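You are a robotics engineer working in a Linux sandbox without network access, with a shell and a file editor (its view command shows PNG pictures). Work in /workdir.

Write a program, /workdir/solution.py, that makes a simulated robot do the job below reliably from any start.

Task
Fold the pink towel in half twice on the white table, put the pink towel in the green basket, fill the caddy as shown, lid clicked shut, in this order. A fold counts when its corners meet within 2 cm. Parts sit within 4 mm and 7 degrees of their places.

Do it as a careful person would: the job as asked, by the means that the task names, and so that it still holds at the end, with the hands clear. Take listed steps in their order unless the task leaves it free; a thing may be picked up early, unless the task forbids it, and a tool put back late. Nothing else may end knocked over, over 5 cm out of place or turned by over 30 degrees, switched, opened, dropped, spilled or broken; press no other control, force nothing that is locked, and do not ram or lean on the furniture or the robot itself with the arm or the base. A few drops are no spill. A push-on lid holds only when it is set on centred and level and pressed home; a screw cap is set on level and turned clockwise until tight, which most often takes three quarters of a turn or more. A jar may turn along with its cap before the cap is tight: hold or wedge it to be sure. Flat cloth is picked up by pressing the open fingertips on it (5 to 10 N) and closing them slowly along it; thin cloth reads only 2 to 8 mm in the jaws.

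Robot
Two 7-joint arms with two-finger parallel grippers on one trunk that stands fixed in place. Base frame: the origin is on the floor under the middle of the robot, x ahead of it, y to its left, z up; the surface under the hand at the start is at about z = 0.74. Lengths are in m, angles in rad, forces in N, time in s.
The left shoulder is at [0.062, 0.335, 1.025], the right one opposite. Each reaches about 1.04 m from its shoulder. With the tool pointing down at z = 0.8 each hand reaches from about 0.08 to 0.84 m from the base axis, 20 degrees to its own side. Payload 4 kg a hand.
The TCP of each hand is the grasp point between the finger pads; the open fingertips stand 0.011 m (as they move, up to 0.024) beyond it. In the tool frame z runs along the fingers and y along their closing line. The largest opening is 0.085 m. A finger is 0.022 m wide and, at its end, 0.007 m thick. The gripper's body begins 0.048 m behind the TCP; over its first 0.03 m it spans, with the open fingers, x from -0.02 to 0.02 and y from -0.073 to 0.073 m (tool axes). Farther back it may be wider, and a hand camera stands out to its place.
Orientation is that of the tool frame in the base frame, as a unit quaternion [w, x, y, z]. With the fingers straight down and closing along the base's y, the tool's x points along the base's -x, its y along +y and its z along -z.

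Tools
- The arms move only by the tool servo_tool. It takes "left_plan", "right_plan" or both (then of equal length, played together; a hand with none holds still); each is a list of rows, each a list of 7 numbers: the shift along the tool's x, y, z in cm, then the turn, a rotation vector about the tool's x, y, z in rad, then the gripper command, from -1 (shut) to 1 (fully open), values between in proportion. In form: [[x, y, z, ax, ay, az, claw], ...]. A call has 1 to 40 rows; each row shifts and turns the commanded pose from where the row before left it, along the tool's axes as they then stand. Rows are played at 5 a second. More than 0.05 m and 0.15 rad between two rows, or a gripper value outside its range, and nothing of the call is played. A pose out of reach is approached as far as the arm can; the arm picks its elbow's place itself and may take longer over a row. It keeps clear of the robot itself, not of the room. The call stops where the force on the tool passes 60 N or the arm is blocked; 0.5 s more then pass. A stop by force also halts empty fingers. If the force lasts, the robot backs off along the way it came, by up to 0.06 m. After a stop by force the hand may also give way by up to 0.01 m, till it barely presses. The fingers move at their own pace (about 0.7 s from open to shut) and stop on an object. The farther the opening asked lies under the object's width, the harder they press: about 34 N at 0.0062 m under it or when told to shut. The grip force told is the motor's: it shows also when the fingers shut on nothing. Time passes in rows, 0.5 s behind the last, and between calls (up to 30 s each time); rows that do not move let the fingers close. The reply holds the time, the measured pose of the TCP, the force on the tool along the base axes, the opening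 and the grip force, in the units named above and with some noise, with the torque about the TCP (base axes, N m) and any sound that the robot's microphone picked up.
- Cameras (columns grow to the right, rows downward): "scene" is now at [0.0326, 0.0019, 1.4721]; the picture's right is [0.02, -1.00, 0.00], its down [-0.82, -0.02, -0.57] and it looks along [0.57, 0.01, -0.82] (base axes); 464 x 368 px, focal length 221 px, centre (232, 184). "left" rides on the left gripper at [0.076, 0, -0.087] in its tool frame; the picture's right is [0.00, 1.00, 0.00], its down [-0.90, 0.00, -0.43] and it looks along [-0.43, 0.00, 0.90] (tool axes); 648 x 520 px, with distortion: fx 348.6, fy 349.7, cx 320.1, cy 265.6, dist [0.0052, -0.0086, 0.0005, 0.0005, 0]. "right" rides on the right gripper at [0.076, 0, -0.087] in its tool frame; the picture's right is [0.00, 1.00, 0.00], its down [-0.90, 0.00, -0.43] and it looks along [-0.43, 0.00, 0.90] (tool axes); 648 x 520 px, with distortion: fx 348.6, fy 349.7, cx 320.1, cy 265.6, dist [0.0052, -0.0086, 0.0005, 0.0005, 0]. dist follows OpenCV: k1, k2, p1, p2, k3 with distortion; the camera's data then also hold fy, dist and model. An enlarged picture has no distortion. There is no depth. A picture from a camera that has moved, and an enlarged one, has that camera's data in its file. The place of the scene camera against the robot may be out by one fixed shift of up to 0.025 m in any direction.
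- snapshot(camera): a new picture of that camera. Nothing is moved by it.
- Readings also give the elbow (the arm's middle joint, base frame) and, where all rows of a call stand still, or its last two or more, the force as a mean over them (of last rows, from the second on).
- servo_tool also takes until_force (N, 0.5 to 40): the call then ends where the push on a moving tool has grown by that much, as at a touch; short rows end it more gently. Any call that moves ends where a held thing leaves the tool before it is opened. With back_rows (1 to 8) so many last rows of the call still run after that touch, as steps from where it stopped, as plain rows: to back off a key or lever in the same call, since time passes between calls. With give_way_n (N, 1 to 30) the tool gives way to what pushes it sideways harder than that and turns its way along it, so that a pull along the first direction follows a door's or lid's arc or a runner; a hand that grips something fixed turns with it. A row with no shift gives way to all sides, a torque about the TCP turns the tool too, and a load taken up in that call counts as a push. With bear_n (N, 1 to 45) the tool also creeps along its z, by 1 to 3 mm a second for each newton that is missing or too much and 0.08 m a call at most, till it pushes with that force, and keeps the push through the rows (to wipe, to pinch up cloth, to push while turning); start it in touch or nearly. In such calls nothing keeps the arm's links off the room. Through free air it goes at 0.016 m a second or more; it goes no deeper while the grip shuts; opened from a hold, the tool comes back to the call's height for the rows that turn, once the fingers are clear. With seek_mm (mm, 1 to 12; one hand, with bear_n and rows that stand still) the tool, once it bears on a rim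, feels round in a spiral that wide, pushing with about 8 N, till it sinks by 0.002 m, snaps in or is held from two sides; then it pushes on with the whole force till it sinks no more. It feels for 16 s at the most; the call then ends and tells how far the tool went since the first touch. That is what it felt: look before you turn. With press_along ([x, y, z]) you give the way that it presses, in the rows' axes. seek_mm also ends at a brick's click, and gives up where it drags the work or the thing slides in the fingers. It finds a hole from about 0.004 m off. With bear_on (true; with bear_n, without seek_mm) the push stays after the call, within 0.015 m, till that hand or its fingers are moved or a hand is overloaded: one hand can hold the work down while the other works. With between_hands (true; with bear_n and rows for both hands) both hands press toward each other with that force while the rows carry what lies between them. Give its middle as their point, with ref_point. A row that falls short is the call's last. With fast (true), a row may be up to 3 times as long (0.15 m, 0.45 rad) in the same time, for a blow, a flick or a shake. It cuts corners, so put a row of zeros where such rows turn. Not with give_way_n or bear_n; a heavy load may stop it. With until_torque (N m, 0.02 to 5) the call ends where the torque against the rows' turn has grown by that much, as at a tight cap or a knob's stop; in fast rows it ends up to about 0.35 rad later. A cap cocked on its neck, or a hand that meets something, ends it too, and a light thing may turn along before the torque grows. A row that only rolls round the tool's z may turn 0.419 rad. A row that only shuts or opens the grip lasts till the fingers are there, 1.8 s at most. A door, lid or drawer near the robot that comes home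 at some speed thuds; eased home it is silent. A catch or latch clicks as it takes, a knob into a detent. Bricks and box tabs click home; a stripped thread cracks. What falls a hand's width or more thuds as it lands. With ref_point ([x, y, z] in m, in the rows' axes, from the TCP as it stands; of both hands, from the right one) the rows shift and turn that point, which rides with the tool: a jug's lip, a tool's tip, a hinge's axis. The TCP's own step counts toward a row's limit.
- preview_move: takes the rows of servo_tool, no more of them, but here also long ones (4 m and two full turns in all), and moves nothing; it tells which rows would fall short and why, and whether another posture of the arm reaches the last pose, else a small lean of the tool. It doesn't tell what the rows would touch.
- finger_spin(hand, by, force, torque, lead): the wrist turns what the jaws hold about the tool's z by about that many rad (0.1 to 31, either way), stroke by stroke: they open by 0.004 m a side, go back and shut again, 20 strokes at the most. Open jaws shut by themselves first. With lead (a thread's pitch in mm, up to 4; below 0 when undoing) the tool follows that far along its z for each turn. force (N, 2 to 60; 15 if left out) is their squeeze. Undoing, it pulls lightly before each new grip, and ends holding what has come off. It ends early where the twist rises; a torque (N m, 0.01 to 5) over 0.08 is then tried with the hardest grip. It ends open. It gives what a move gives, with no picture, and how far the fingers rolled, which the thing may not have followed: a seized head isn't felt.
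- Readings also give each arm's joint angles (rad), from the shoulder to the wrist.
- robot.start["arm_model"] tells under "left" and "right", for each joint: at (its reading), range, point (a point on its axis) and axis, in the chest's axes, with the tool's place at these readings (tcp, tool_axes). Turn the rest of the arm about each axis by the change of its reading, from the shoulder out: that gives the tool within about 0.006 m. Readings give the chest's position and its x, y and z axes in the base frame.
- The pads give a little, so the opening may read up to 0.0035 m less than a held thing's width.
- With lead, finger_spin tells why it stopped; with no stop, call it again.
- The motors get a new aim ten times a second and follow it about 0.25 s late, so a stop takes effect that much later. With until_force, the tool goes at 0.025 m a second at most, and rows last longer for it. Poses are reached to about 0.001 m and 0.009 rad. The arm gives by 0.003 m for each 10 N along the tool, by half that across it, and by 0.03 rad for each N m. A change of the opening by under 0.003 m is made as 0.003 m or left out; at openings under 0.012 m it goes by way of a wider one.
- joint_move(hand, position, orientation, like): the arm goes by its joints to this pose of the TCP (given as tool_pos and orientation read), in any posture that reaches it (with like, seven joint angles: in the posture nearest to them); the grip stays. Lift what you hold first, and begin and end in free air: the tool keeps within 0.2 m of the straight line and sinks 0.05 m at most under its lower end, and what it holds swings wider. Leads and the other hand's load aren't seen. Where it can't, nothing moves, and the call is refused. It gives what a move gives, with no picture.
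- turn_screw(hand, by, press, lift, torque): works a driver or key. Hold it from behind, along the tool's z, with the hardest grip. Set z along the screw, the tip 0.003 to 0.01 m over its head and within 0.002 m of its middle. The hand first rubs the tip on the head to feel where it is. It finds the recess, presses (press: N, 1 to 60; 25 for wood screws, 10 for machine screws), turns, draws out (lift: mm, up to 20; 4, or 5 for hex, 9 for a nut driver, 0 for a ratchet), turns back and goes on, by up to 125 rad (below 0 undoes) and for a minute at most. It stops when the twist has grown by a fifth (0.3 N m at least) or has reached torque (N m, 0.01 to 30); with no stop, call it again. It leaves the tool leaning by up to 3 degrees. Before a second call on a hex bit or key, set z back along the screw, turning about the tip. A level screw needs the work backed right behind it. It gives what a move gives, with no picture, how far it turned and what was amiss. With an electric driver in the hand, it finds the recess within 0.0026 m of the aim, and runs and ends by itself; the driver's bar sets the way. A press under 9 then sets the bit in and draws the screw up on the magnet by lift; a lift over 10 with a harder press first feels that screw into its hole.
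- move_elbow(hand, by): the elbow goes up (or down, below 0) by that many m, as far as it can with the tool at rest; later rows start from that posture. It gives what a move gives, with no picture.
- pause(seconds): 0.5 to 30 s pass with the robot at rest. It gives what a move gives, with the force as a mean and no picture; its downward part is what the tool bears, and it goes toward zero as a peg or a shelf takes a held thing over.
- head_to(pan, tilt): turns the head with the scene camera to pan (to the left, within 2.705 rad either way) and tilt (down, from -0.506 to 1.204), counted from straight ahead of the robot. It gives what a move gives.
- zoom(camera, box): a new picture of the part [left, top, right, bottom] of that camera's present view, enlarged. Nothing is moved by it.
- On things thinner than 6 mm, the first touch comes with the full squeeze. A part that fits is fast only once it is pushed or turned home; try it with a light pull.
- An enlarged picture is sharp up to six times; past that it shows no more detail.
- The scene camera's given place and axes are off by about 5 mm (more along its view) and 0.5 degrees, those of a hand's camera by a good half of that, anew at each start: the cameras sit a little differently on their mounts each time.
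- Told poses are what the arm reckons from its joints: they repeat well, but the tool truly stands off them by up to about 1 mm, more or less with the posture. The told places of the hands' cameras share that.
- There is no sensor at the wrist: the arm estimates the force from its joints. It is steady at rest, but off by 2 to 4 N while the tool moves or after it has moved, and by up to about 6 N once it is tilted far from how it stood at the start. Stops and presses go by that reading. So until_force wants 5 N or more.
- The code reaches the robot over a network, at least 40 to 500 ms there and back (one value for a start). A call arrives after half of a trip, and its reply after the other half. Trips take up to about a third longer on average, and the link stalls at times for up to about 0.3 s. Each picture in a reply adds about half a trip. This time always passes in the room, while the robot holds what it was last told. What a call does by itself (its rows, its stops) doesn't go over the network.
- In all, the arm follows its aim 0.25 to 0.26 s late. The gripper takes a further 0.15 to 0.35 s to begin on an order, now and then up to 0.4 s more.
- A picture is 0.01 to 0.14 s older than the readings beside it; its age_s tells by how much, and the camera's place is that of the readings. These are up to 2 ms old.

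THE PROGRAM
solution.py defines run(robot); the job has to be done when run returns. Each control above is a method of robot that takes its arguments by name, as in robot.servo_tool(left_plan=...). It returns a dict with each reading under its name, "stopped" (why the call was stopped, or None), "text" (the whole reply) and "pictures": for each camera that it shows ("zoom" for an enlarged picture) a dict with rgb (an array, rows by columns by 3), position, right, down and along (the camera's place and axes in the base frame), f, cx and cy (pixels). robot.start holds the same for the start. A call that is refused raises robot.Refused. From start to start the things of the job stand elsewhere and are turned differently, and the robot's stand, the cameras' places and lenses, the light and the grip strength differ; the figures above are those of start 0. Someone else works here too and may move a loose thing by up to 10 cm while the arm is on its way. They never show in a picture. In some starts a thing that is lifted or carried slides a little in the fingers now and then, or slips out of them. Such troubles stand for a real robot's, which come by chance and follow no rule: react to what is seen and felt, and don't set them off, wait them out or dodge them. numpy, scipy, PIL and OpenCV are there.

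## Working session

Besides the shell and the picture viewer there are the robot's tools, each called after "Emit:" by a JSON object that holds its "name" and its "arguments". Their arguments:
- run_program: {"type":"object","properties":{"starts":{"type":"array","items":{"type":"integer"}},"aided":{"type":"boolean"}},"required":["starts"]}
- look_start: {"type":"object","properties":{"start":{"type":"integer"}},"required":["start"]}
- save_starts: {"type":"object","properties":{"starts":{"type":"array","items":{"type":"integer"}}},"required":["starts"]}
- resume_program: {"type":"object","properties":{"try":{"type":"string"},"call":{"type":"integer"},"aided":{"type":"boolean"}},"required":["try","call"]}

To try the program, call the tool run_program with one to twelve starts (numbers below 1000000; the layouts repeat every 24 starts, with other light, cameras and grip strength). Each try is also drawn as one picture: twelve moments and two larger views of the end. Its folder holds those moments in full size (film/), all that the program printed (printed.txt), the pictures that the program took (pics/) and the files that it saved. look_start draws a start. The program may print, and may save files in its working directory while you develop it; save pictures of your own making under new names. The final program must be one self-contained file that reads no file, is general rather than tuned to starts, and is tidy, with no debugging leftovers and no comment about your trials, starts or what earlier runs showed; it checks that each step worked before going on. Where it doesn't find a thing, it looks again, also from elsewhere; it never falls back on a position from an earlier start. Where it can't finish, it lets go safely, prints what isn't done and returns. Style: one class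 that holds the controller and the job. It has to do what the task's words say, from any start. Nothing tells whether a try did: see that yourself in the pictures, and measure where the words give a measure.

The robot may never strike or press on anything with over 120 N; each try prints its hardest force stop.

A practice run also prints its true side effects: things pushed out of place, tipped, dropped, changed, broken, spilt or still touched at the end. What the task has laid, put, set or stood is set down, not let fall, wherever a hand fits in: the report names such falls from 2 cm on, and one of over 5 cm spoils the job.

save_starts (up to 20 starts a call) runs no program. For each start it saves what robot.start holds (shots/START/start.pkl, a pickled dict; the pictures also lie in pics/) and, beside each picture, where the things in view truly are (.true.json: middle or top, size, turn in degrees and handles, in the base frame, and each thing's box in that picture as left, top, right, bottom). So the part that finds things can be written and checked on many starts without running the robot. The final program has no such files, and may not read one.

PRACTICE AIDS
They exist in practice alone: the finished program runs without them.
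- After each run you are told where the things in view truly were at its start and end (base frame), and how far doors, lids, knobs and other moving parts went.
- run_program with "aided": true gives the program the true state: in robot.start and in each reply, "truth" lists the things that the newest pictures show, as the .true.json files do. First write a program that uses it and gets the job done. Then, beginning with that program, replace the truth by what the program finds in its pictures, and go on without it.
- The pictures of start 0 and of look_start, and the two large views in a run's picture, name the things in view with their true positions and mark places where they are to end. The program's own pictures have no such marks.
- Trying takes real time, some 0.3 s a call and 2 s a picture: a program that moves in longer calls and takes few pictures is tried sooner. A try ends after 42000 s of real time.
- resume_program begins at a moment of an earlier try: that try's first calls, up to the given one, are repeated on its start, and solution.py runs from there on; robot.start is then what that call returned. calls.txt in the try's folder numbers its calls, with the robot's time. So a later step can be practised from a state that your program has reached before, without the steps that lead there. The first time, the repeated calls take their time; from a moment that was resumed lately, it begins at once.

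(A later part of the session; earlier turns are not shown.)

Emit:
{"name": "run_program", "arguments": {"starts": [1,5,8,13,19,20,22,43], "aided": true}}

```text
start 1: the program ran to its end; ended at 768 s after 412 calls; force stops 0; side effects: none; picture: runs/077_start1/film.png
truly, at the start (base frame, m): pink towel middle [0.495, 0.018, 0.767], its own corners [[0.517, 0.057, 0.743], [0.428, 0.078, 0.743], [0.444, -0.128, 0.743], [0.584, 0.009, 0.8]], 38% lying open; white table top [0.73, -0.31, 0.74], turned -90.0 degrees; green basket top [0.479, 0.34, 0.744], turned -94.0 degrees; wash caddy middle [0.582, -0.064, 0.758], turned -56.0 degrees; blue soap dish middle [0.448, -0.282, 0.754], turned -103.0 degrees; yellow soap middle [0.423, -0.392, 0.757], turned -103.0 degrees; red tooth mug middle [0.645, -0.296, 0.788], turned 26.0 degrees; toothpaste tube middle [0.569, -0.382, 0.806], turned 164.0 degrees; wooden comb middle [0.568, -0.426, 0.819], turned -103.0 degrees; orange toothbrush middle [0.617, -0.453, 0.833], turned -103.0 degrees; soap dish lid middle [0.536, -0.302, 0.755], turned -103.0 degrees; grey toiletries tray middle [0.529, -0.356, 0.762], turned -103.0 degrees; green basket middle [0.479, 0.34, 0.76], turned -94.0 degrees
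truly, at the end (base frame, m): pink towel middle [0.421, 0.016, 0.76], its own corners [[0.504, 0.001, 0.761], [0.421, 0.069, 0.743], [0.493, -0.086, 0.743], [0.385, -0.004, 0.774]], 30% lying open; white table top [0.73, -0.31, 0.74], turned -90.0 degrees; green basket top [0.479, 0.34, 0.744], turned -94.0 degrees; wash caddy middle [0.435, -0.699, 0.758], turned -90.0 degrees; blue soap dish middle [0.435, -0.628, 0.78], turned 90.0 degrees; yellow soap middle [0.436, -0.627, 0.787], turned 91.0 degrees; red tooth mug middle [0.436, -0.708, 0.79], turned -110.0 degrees; toothpaste tube middle [0.686, 0.05, 0.751], turned -52.0 degrees; wooden comb middle [0.568, -0.426, 0.819], turned -103.0 degrees; soap dish lid middle [0.435, -0.628, 0.795], turned 90.0 degrees; green basket middle [0.479, 0.34, 0.76], turned -94.0 degrees; wash caddy leaflet middle [0.924, -0.082, 0.873], turned -77.0 degrees
Trying again: dropped on purpose
Trying again: the toothpaste did not stay between the fingers
Trying again: the toothpaste did not stay between the fingers
Trying again: the toothpaste did not stay between the fingers
Trying again: the toothpaste did not stay between the fingers
Trying again: the toothpaste did not stay between the fingers
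END RuntimeError('the toothpaste is not in its place')

start 5: the program ran to its end; ended at 575 s after 309 calls; force stops 0; side effects: none; picture: runs/077_start5/film.png
truly, at the start (base frame, m): pink towel middle [0.417, -0.001, 0.76], its own corners [[0.45, 0.016, 0.743], [0.338, 0.068, 0.746], [0.362, -0.144, 0.743], [0.491, -0.063, 0.797]], 41% lying open; white table top [0.63, -0.26, 0.74], turned -90.0 degrees; green basket top [0.392, 0.378, 0.744], turned -89.0 degrees; wash caddy middle [0.557, 0.036, 0.758], turned -97.0 degrees; blue soap dish middle [0.344, -0.21, 0.754], turned -101.0 degrees; yellow soap middle [0.322, -0.321, 0.757], turned -101.0 degrees; red tooth mug middle [0.526, -0.246, 0.788], turned -101.0 degrees; toothpaste tube middle [0.421, -0.308, 0.806], turned -86.0 degrees; wooden comb middle [0.468, -0.351, 0.819], turned -101.0 degrees; orange toothbrush middle [0.518, -0.377, 0.833], turned -101.0 degrees; soap dish lid middle [0.433, -0.227, 0.755], turned -101.0 degrees; grey toiletries tray middle [0.427, -0.282, 0.762], turned -101.0 degrees; wash caddy leaflet middle [0.733, 0.007, 0.873], turned -92.0 degrees; green basket middle [0.392, 0.378, 0.76], turned -89.0 degrees
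truly, at the end (base frame, m): pink towel middle [0.419, -0.001, 0.758], its own corners [[0.45, 0.016, 0.743], [0.338, 0.068, 0.746], [0.362, -0.144, 0.743], [0.557, -0.067, 0.745]], 45% lying open; white table top [0.63, -0.26, 0.74], turned -90.0 degrees; green basket top [0.392, 0.378, 0.744], turned -89.0 degrees; wash caddy middle [0.411, -0.619, 0.758], turned -90.0 degrees; blue soap dish middle [0.41, -0.547, 0.78], turned 90.0 degrees; yellow soap middle [0.41, -0.547, 0.787], turned 90.0 degrees; red tooth mug middle [0.411, -0.628, 0.79], turned 98.0 degrees; toothpaste tube middle [0.41, -0.683, 0.808], turned -90.0 degrees; wooden comb middle [0.434, -0.721, 0.821], turned -90.0 degrees; orange toothbrush middle [0.388, -0.722, 0.835], turned -90.0 degrees; soap dish lid middle [0.41, -0.547, 0.795], turned 90.0 degrees; green basket middle [0.392, 0.378, 0.76], turned -89.0 degrees; yellow t-shirt middle [0.593, -0.87, 0.772], its own corners (two of the hem, then the upper outer ends) [[0.514, -0.875, 0.741], [0.586, -0.867, 0.741], [0.643, -0.969, 0.741], [0.539, -0.794, 0.741]], the middle of its top edge [0.677, -0.893, 0.745], 20% lying open; grey toiletries tray middle [0.427, -0.282, 0.762], turned -101.0 degrees

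start 8: the program ran to its end; ended at 506 s after 265 calls; force stops 0; side effects: none; picture: runs/077_start8/film.png
truly, at the start (base frame, m): pink towel middle [0.6, -0.011, 0.763], its own corners [[0.637, -0.004, 0.743], [0.524, 0.063, 0.746], [0.547, -0.153, 0.773], [0.712, -0.018, 0.749]], 35% lying open; white table top [0.78, -0.31, 0.74], turned -90.0 degrees; green basket top [0.522, 0.251, 0.744], turned -90.0 degrees; wash caddy middle [0.65, -0.106, 0.758], turned 11.0 degrees; blue soap dish middle [0.487, -0.288, 0.754], turned -99.0 degrees; yellow soap middle [0.47, -0.4, 0.757], turned -99.0 degrees; red tooth mug middle [0.67, -0.316, 0.788], turned -99.0 degrees; toothpaste tube middle [0.695, -0.406, 0.806], turned -43.0 degrees; wooden comb middle [0.616, -0.424, 0.819], turned -99.0 degrees; orange toothbrush middle [0.667, -0.448, 0.833], turned -99.0 degrees; soap dish lid middle [0.576, -0.302, 0.755], turned -99.0 degrees; grey toiletries tray middle [0.573, -0.357, 0.762], turned -99.0 degrees; green basket middle [0.522, 0.251, 0.76], turned -90.0 degrees
truly, at the end (base frame, m): pink towel middle [0.529, -0.639, 0.754], its own corners [[0.623, -0.553, 0.744], [0.393, -0.577, 0.743], [0.502, -0.555, 0.777], [0.575, -0.738, 0.743]], 41% lying open; white table top [0.78, -0.31, 0.74], turned -90.0 degrees; green basket top [0.523, 0.262, 0.744], turned -90.0 degrees; wash caddy middle [0.464, -0.704, 0.763], turned -89.0 degrees; blue soap dish middle [0.46, -0.633, 0.786], turned 91.0 degrees; yellow soap middle [0.47, -0.4, 0.757], turned -99.0 degrees; red tooth mug middle [0.635, -0.619, 0.784], turned 81.0 degrees; toothpaste tube middle [0.695, -0.406, 0.806], turned -43.0 degrees; wooden comb middle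 [0.616, -0.424, 0.819], turned -99.0 degrees; orange toothbrush middle [0.667, -0.448, 0.833], turned -99.0 degrees; soap dish lid middle [0.576, -0.305, 0.755], turned -100.0 degrees; green basket middle [0.523, 0.262, 0.76], turned -90.0 degrees; grey toiletries tray middle [0.573, -0.357, 0.762], turned -99.0 degrees
Trying again: the soap dish slipped
Trying again: the soap dish did not stay between the fingers
Trying again: the soap dish did not stay between the fingers
Trying again: the soap dish did not stay between the fingers
Trying again: the fingers do not get round the soap dish
Trying again: the fingers do not get round the soap dish
END RuntimeError('the soap dish is not in its place')

start 13: the program ran to its end; ended at 623 s after 330 calls; force stops 0; side effects: none; picture: runs/077_start13/film.png
truly, at the start (base frame, m): pink towel middle [0.516, 0.106, 0.757], its own corners [[0.563, 0.118, 0.743], [0.461, 0.211, 0.747], [0.444, -0.026, 0.743], [0.638, 0.015, 0.744]], 43% lying open; white table top [0.78, -0.21, 0.74], turned -90.0 degrees; green basket top [0.516, 0.428, 0.744], turned -83.0 degrees; wash caddy middle [0.703, 0.089, 0.758], turned 96.0 degrees; blue soap dish middle [0.489, -0.194, 0.754], turned -87.0 degrees; yellow soap middle [0.494, -0.306, 0.757], turned -87.0 degrees; red tooth mug middle [0.687, -0.166, 0.788], turned -19.0 degrees; toothpaste tube middle [0.637, -0.078, 0.802], turned -3.0 degrees; wooden comb middle [0.643, -0.301, 0.819], turned -87.0 degrees; orange toothbrush middle [0.697, -0.314, 0.833], turned -87.0 degrees; soap dish lid middle [0.579, -0.189, 0.755], turned -87.0 degrees; green basket middle [0.516, 0.428, 0.76], turned -83.0 degrees; grey toiletries tray middle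 [0.586, -0.244, 0.762], turned -87.0 degrees
truly, at the end (base frame, m): pink towel middle [0.516, 0.106, 0.757], its own corners [[0.563, 0.118, 0.743], [0.461, 0.211, 0.747], [0.444, -0.026, 0.743], [0.638, 0.015, 0.744]], 43% lying open; white table top [0.78, -0.21, 0.74], turned -90.0 degrees; green basket top [0.516, 0.428, 0.744], turned -83.0 degrees; wash caddy middle [0.479, -0.586, 0.758], turned -90.0 degrees; blue soap dish middle [0.48, -0.514, 0.78], turned 90.0 degrees; yellow soap middle [0.479, -0.513, 0.787], turned 90.0 degrees; red tooth mug middle [0.479, -0.595, 0.79], turned -154.0 degrees; toothpaste tube middle [0.478, -0.651, 0.808], turned -91.0 degrees; wooden comb middle [0.501, -0.689, 0.821], turned -90.0 degrees; orange toothbrush middle [0.456, -0.689, 0.835], turned -90.0 degrees; soap dish lid middle [0.48, -0.514, 0.795], turned 90.0 degrees; green basket middle [0.516, 0.428, 0.76], turned -83.0 degrees

start 19: the program ran to its end; ended at 495 s after 285 calls; force stops 0; side effects: none; picture: runs/077_start19/film.png
truly, at the start (base frame, m): pink towel middle [0.47, 0.057, 0.757], its own corners [[0.499, 0.067, 0.743], [0.405, 0.148, 0.744], [0.394, -0.081, 0.743], [0.578, -0.05, 0.752]], 44% lying open; white table top [0.73, -0.26, 0.74], turned -90.0 degrees; green basket top [0.451, 0.39, 0.744], turned -89.0 degrees; wash caddy middle [0.629, 0.034, 0.758], turned -96.0 degrees; blue soap dish middle [0.436, -0.233, 0.754], turned -103.0 degrees; yellow soap middle [0.412, -0.343, 0.757], turned -103.0 degrees; red tooth mug middle [0.645, -0.253, 0.788], turned -41.0 degrees; toothpaste tube middle [0.491, -0.387, 0.806], turned -52.0 degrees; wooden comb middle [0.556, -0.377, 0.819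], turned -103.0 degrees; orange toothbrush middle [0.606, -0.403, 0.833], turned -103.0 degrees; soap dish lid middle [0.533, -0.273, 0.755], turned 32.0 degrees; grey toiletries tray middle [0.517, -0.307, 0.762], turned -103.0 degrees; green basket middle [0.451, 0.39, 0.76], turned -89.0 degrees
truly, at the end (base frame, m): pink towel middle [0.47, 0.057, 0.757], its own corners [[0.499, 0.067, 0.743], [0.405, 0.148, 0.744], [0.394, -0.081, 0.743], [0.579, -0.051, 0.746]], 44% lying open; white table top [0.73, -0.26, 0.74], turned -90.0 degrees; green basket top [0.451, 0.39, 0.744], turned -89.0 degrees; wash caddy middle [0.415, -0.644, 0.758], turned -90.0 degrees; blue soap dish middle [0.416, -0.572, 0.78], turned 90.0 degrees; yellow soap middle [0.415, -0.572, 0.787], turned 90.0 degrees; red tooth mug middle [0.415, -0.653, 0.79], turned -135.0 degrees; toothpaste tube middle [0.416, -0.707, 0.808], turned -90.0 degrees; wooden comb middle [0.438, -0.746, 0.821], turned -90.0 degrees; orange toothbrush middle [0.393, -0.747, 0.835], turned -90.0 degrees; soap dish lid middle [0.416, -0.572, 0.795], turned -90.0 degrees; green basket middle [0.451, 0.39, 0.76], turned -89.0 degrees

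start 20: the program ran to its end; ended at 1033 s after 601 calls; force stops 0; side effects: none; picture: runs/077_start20/film.png
truly, at the start (base frame, m): pink towel middle [0.47, 0.005, 0.76], its own corners [[0.494, 0.112, 0.743], [0.397, 0.062, 0.743], [0.414, -0.121, 0.743], [0.58, -0.093, 0.779]], 40% lying open; white table top [0.73, -0.31, 0.74], turned -90.0 degrees; green basket top [0.462, 0.342, 0.744], turned -91.0 degrees; wash caddy middle [0.582, 0.01, 0.758], turned 114.0 degrees; blue soap dish middle [0.426, -0.259, 0.754], turned -88.0 degrees; yellow soap middle [0.43, -0.372, 0.757], turned -88.0 degrees; red tooth mug middle [0.608, -0.283, 0.788], turned -92.0 degrees; toothpaste tube middle [0.51, -0.371, 0.806], turned -88.0 degrees; wooden comb middle [0.579, -0.368, 0.819], turned -88.0 degrees; orange toothbrush middle [0.633, -0.382, 0.833], turned -88.0 degrees; soap dish lid middle [0.516, -0.256, 0.755], turned -88.0 degrees; grey toiletries tray middle [0.523, -0.31, 0.762], turned -88.0 degrees; green basket middle [0.462, 0.342, 0.76], turned -91.0 degrees
truly, at the end (base frame, m): pink towel middle [0.473, 0.008, 0.757], its own corners [[0.501, 0.141, 0.743], [0.397, 0.063, 0.744], [0.414, -0.121, 0.743], [0.595, -0.085, 0.759]], 46% lying open; white table top [0.73, -0.31, 0.74], turned -90.0 degrees; green basket top [0.462, 0.342, 0.744], turned -91.0 degrees; wash caddy middle [0.421, -0.647, 0.758], turned -90.0 degrees; blue soap dish middle [0.422, -0.575, 0.78], turned 90.0 degrees; yellow soap middle [0.422, -0.573, 0.787], turned -90.0 degrees; red tooth mug middle [0.422, -0.656, 0.79], turned 155.0 degrees; toothpaste tube middle [0.521, -0.547, 0.751], turned -167.0 degrees; wooden comb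 middle [0.579, -0.368, 0.819], turned -88.0 degrees; orange toothbrush middle [0.633, -0.382, 0.833], turned -88.0 degrees; soap dish lid middle [0.422, -0.575, 0.795], turned 90.0 degrees; green basket middle [0.462, 0.342, 0.76], turned -91.0 degrees; grey toiletries tray middle [0.523, -0.31, 0.762], turned -88.0 degrees
Trying again: dropped on purpose
Trying again: the fingers do not get round the toothpaste
Trying again: the toothpaste did not stay between the fingers
Trying again: the fingers do not get round the toothpaste
Trying again: the toothpaste did not stay between the fingers
Trying again: the fingers do not get round the toothpaste
Trying again: the toothpaste did not stay between the fingers
Trying again: the fingers do not get round the toothpaste
Trying again: the toothpaste did not stay between the fingers
Trying again: the fingers do not get round the toothpaste
Trying again: the toothpaste did not stay between the fingers
Trying again: the fingers do not get round the toothpaste
END RuntimeError('the toothpaste is not in its place')

start 22: the program ran to its end; ended at 855 s after 491 calls; force stops 0; side effects: none; picture: runs/077_start22/film.png
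truly, at the start (base frame, m): pink towel middle [0.535, -0.004, 0.758], its own corners [[0.581, 0.002, 0.743], [0.486, 0.101, 0.748], [0.425, -0.138, 0.743], [0.638, -0.078, 0.785]], 44% lying open; white table top [0.78, -0.31, 0.74], turned -90.0 degrees; green basket top [0.53, 0.296, 0.744], turned -88.0 degrees; wash caddy middle [0.66, -0.008, 0.758], turned 106.0 degrees; blue soap dish middle [0.479, -0.304, 0.754], turned -92.0 degrees; yellow soap middle [0.476, -0.417, 0.757], turned -92.0 degrees; red tooth mug middle [0.691, -0.344, 0.788], turned 68.0 degrees; toothpaste tube middle [0.543, -0.452, 0.806], turned -146.0 degrees; wooden comb middle [0.624, -0.423, 0.819], turned -92.0 degrees; orange toothbrush middle [0.678, -0.44, 0.833], turned -92.0 degrees; soap dish lid middle [0.585, -0.308, 0.755], turned 165.0 degrees; grey toiletries tray middle [0.573, -0.362, 0.762], turned -92.0 degrees; green basket middle [0.53, 0.296, 0.76], turned -88.0 degrees
truly, at the end (base frame, m): pink towel middle [0.536, -0.005, 0.757], its own corners [[0.581, 0.002, 0.743], [0.486, 0.101, 0.748], [0.425, -0.138, 0.743], [0.664, -0.074, 0.749]], 47% lying open; white table top [0.78, -0.31, 0.74], turned -90.0 degrees; green basket top [0.53, 0.296, 0.744], turned -88.0 degrees; wash caddy middle [0.495, -0.696, 0.758], turned -90.0 degrees; blue soap dish middle [0.495, -0.625, 0.78], turned 90.0 degrees; yellow soap middle [0.493, -0.623, 0.787], turned 90.0 degrees; red tooth mug middle [0.494, -0.704, 0.79], turned -44.0 degrees; toothpaste tube middle [0.494, -0.759, 0.808], turned 91.0 degrees; wooden comb middle [0.518, -0.8, 0.821], turned -90.0 degrees; orange toothbrush middle [0.473, -0.799, 0.835], turned -90.0 degrees; soap dish lid middle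 [0.495, -0.625, 0.795], turned -90.0 degrees; green basket middle [0.53, 0.296, 0.76], turned -88.0 degrees; yellow t-shirt middle [0.743, -0.92, 0.772], its own corners (two of the hem, then the upper outer ends) [[0.664, -0.925, 0.741], [0.736, -0.917, 0.741], [0.793, -1.019, 0.741], [0.689, -0.844, 0.741]], the middle of its top edge [0.827, -0.943, 0.745], 20% lying open
Trying again: the caddy slipped
Trying again: the lid does not go in
Trying again: the lid does not go in

start 43: the program ran to its end; ended at 612 s after 357 calls; force stops 0; side effects: none; picture: runs/077_start43/film.png
truly, at the start (base frame, m): pink towel middle [0.47, 0.057, 0.757], its own corners [[0.499, 0.067, 0.743], [0.405, 0.149, 0.744], [0.394, -0.081, 0.743], [0.578, -0.05, 0.752]], 44% lying open; white table top [0.73, -0.26, 0.74], turned -90.0 degrees; green basket top [0.451, 0.39, 0.744], turned -88.0 degrees; wash caddy middle [0.629, 0.035, 0.758], turned -96.0 degrees; blue soap dish middle [0.437, -0.232, 0.754], turned -103.0 degrees; yellow soap middle [0.412, -0.343, 0.757], turned -103.0 degrees; red tooth mug middle [0.645, -0.253, 0.788], turned -41.0 degrees; toothpaste tube middle [0.491, -0.387, 0.806], turned -52.0 degrees; wooden comb middle [0.557, -0.377, 0.819], turned -103.0 degrees; orange toothbrush middle [0.606, -0.403, 0.833], turned -103.0 degrees; soap dish lid middle [0.533, -0.273, 0.755], turned 32.0 degrees; grey toiletries tray middle [0.517, -0.307, 0.762], turned -103.0 degrees; green basket middle [0.451, 0.39, 0.76], turned -88.0 degrees; wash caddy leaflet middle [0.843, -0.02, 0.873], turned -83.0 degrees
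truly, at the end (base frame, m): pink towel middle [0.47, 0.057, 0.757], its own corners [[0.499, 0.067, 0.743], [0.405, 0.149, 0.744], [0.394, -0.081, 0.743], [0.581, -0.051, 0.746]], 44% lying open; white table top [0.73, -0.26, 0.74], turned -90.0 degrees; green basket top [0.451, 0.39, 0.744], turned -88.0 degrees; wash caddy middle [0.414, -0.645, 0.758], turned -90.0 degrees; blue soap dish middle [0.414, -0.574, 0.78], turned 90.0 degrees; yellow soap middle [0.414, -0.573, 0.787], turned 90.0 degrees; red tooth mug middle [0.414, -0.654, 0.79], turned -132.0 degrees; toothpaste tube middle [0.415, -0.709, 0.808], turned -90.0 degrees; wooden comb middle [0.437, -0.748, 0.821], turned -90.0 degrees; orange toothbrush middle [0.392, -0.749, 0.835], turned -90.0 degrees; soap dish lid middle [0.414, -0.574, 0.795], turned 90.0 degrees; green basket middle [0.451, 0.39, 0.76], turned -88.0 degrees
Trying again: the lid does not go in
```

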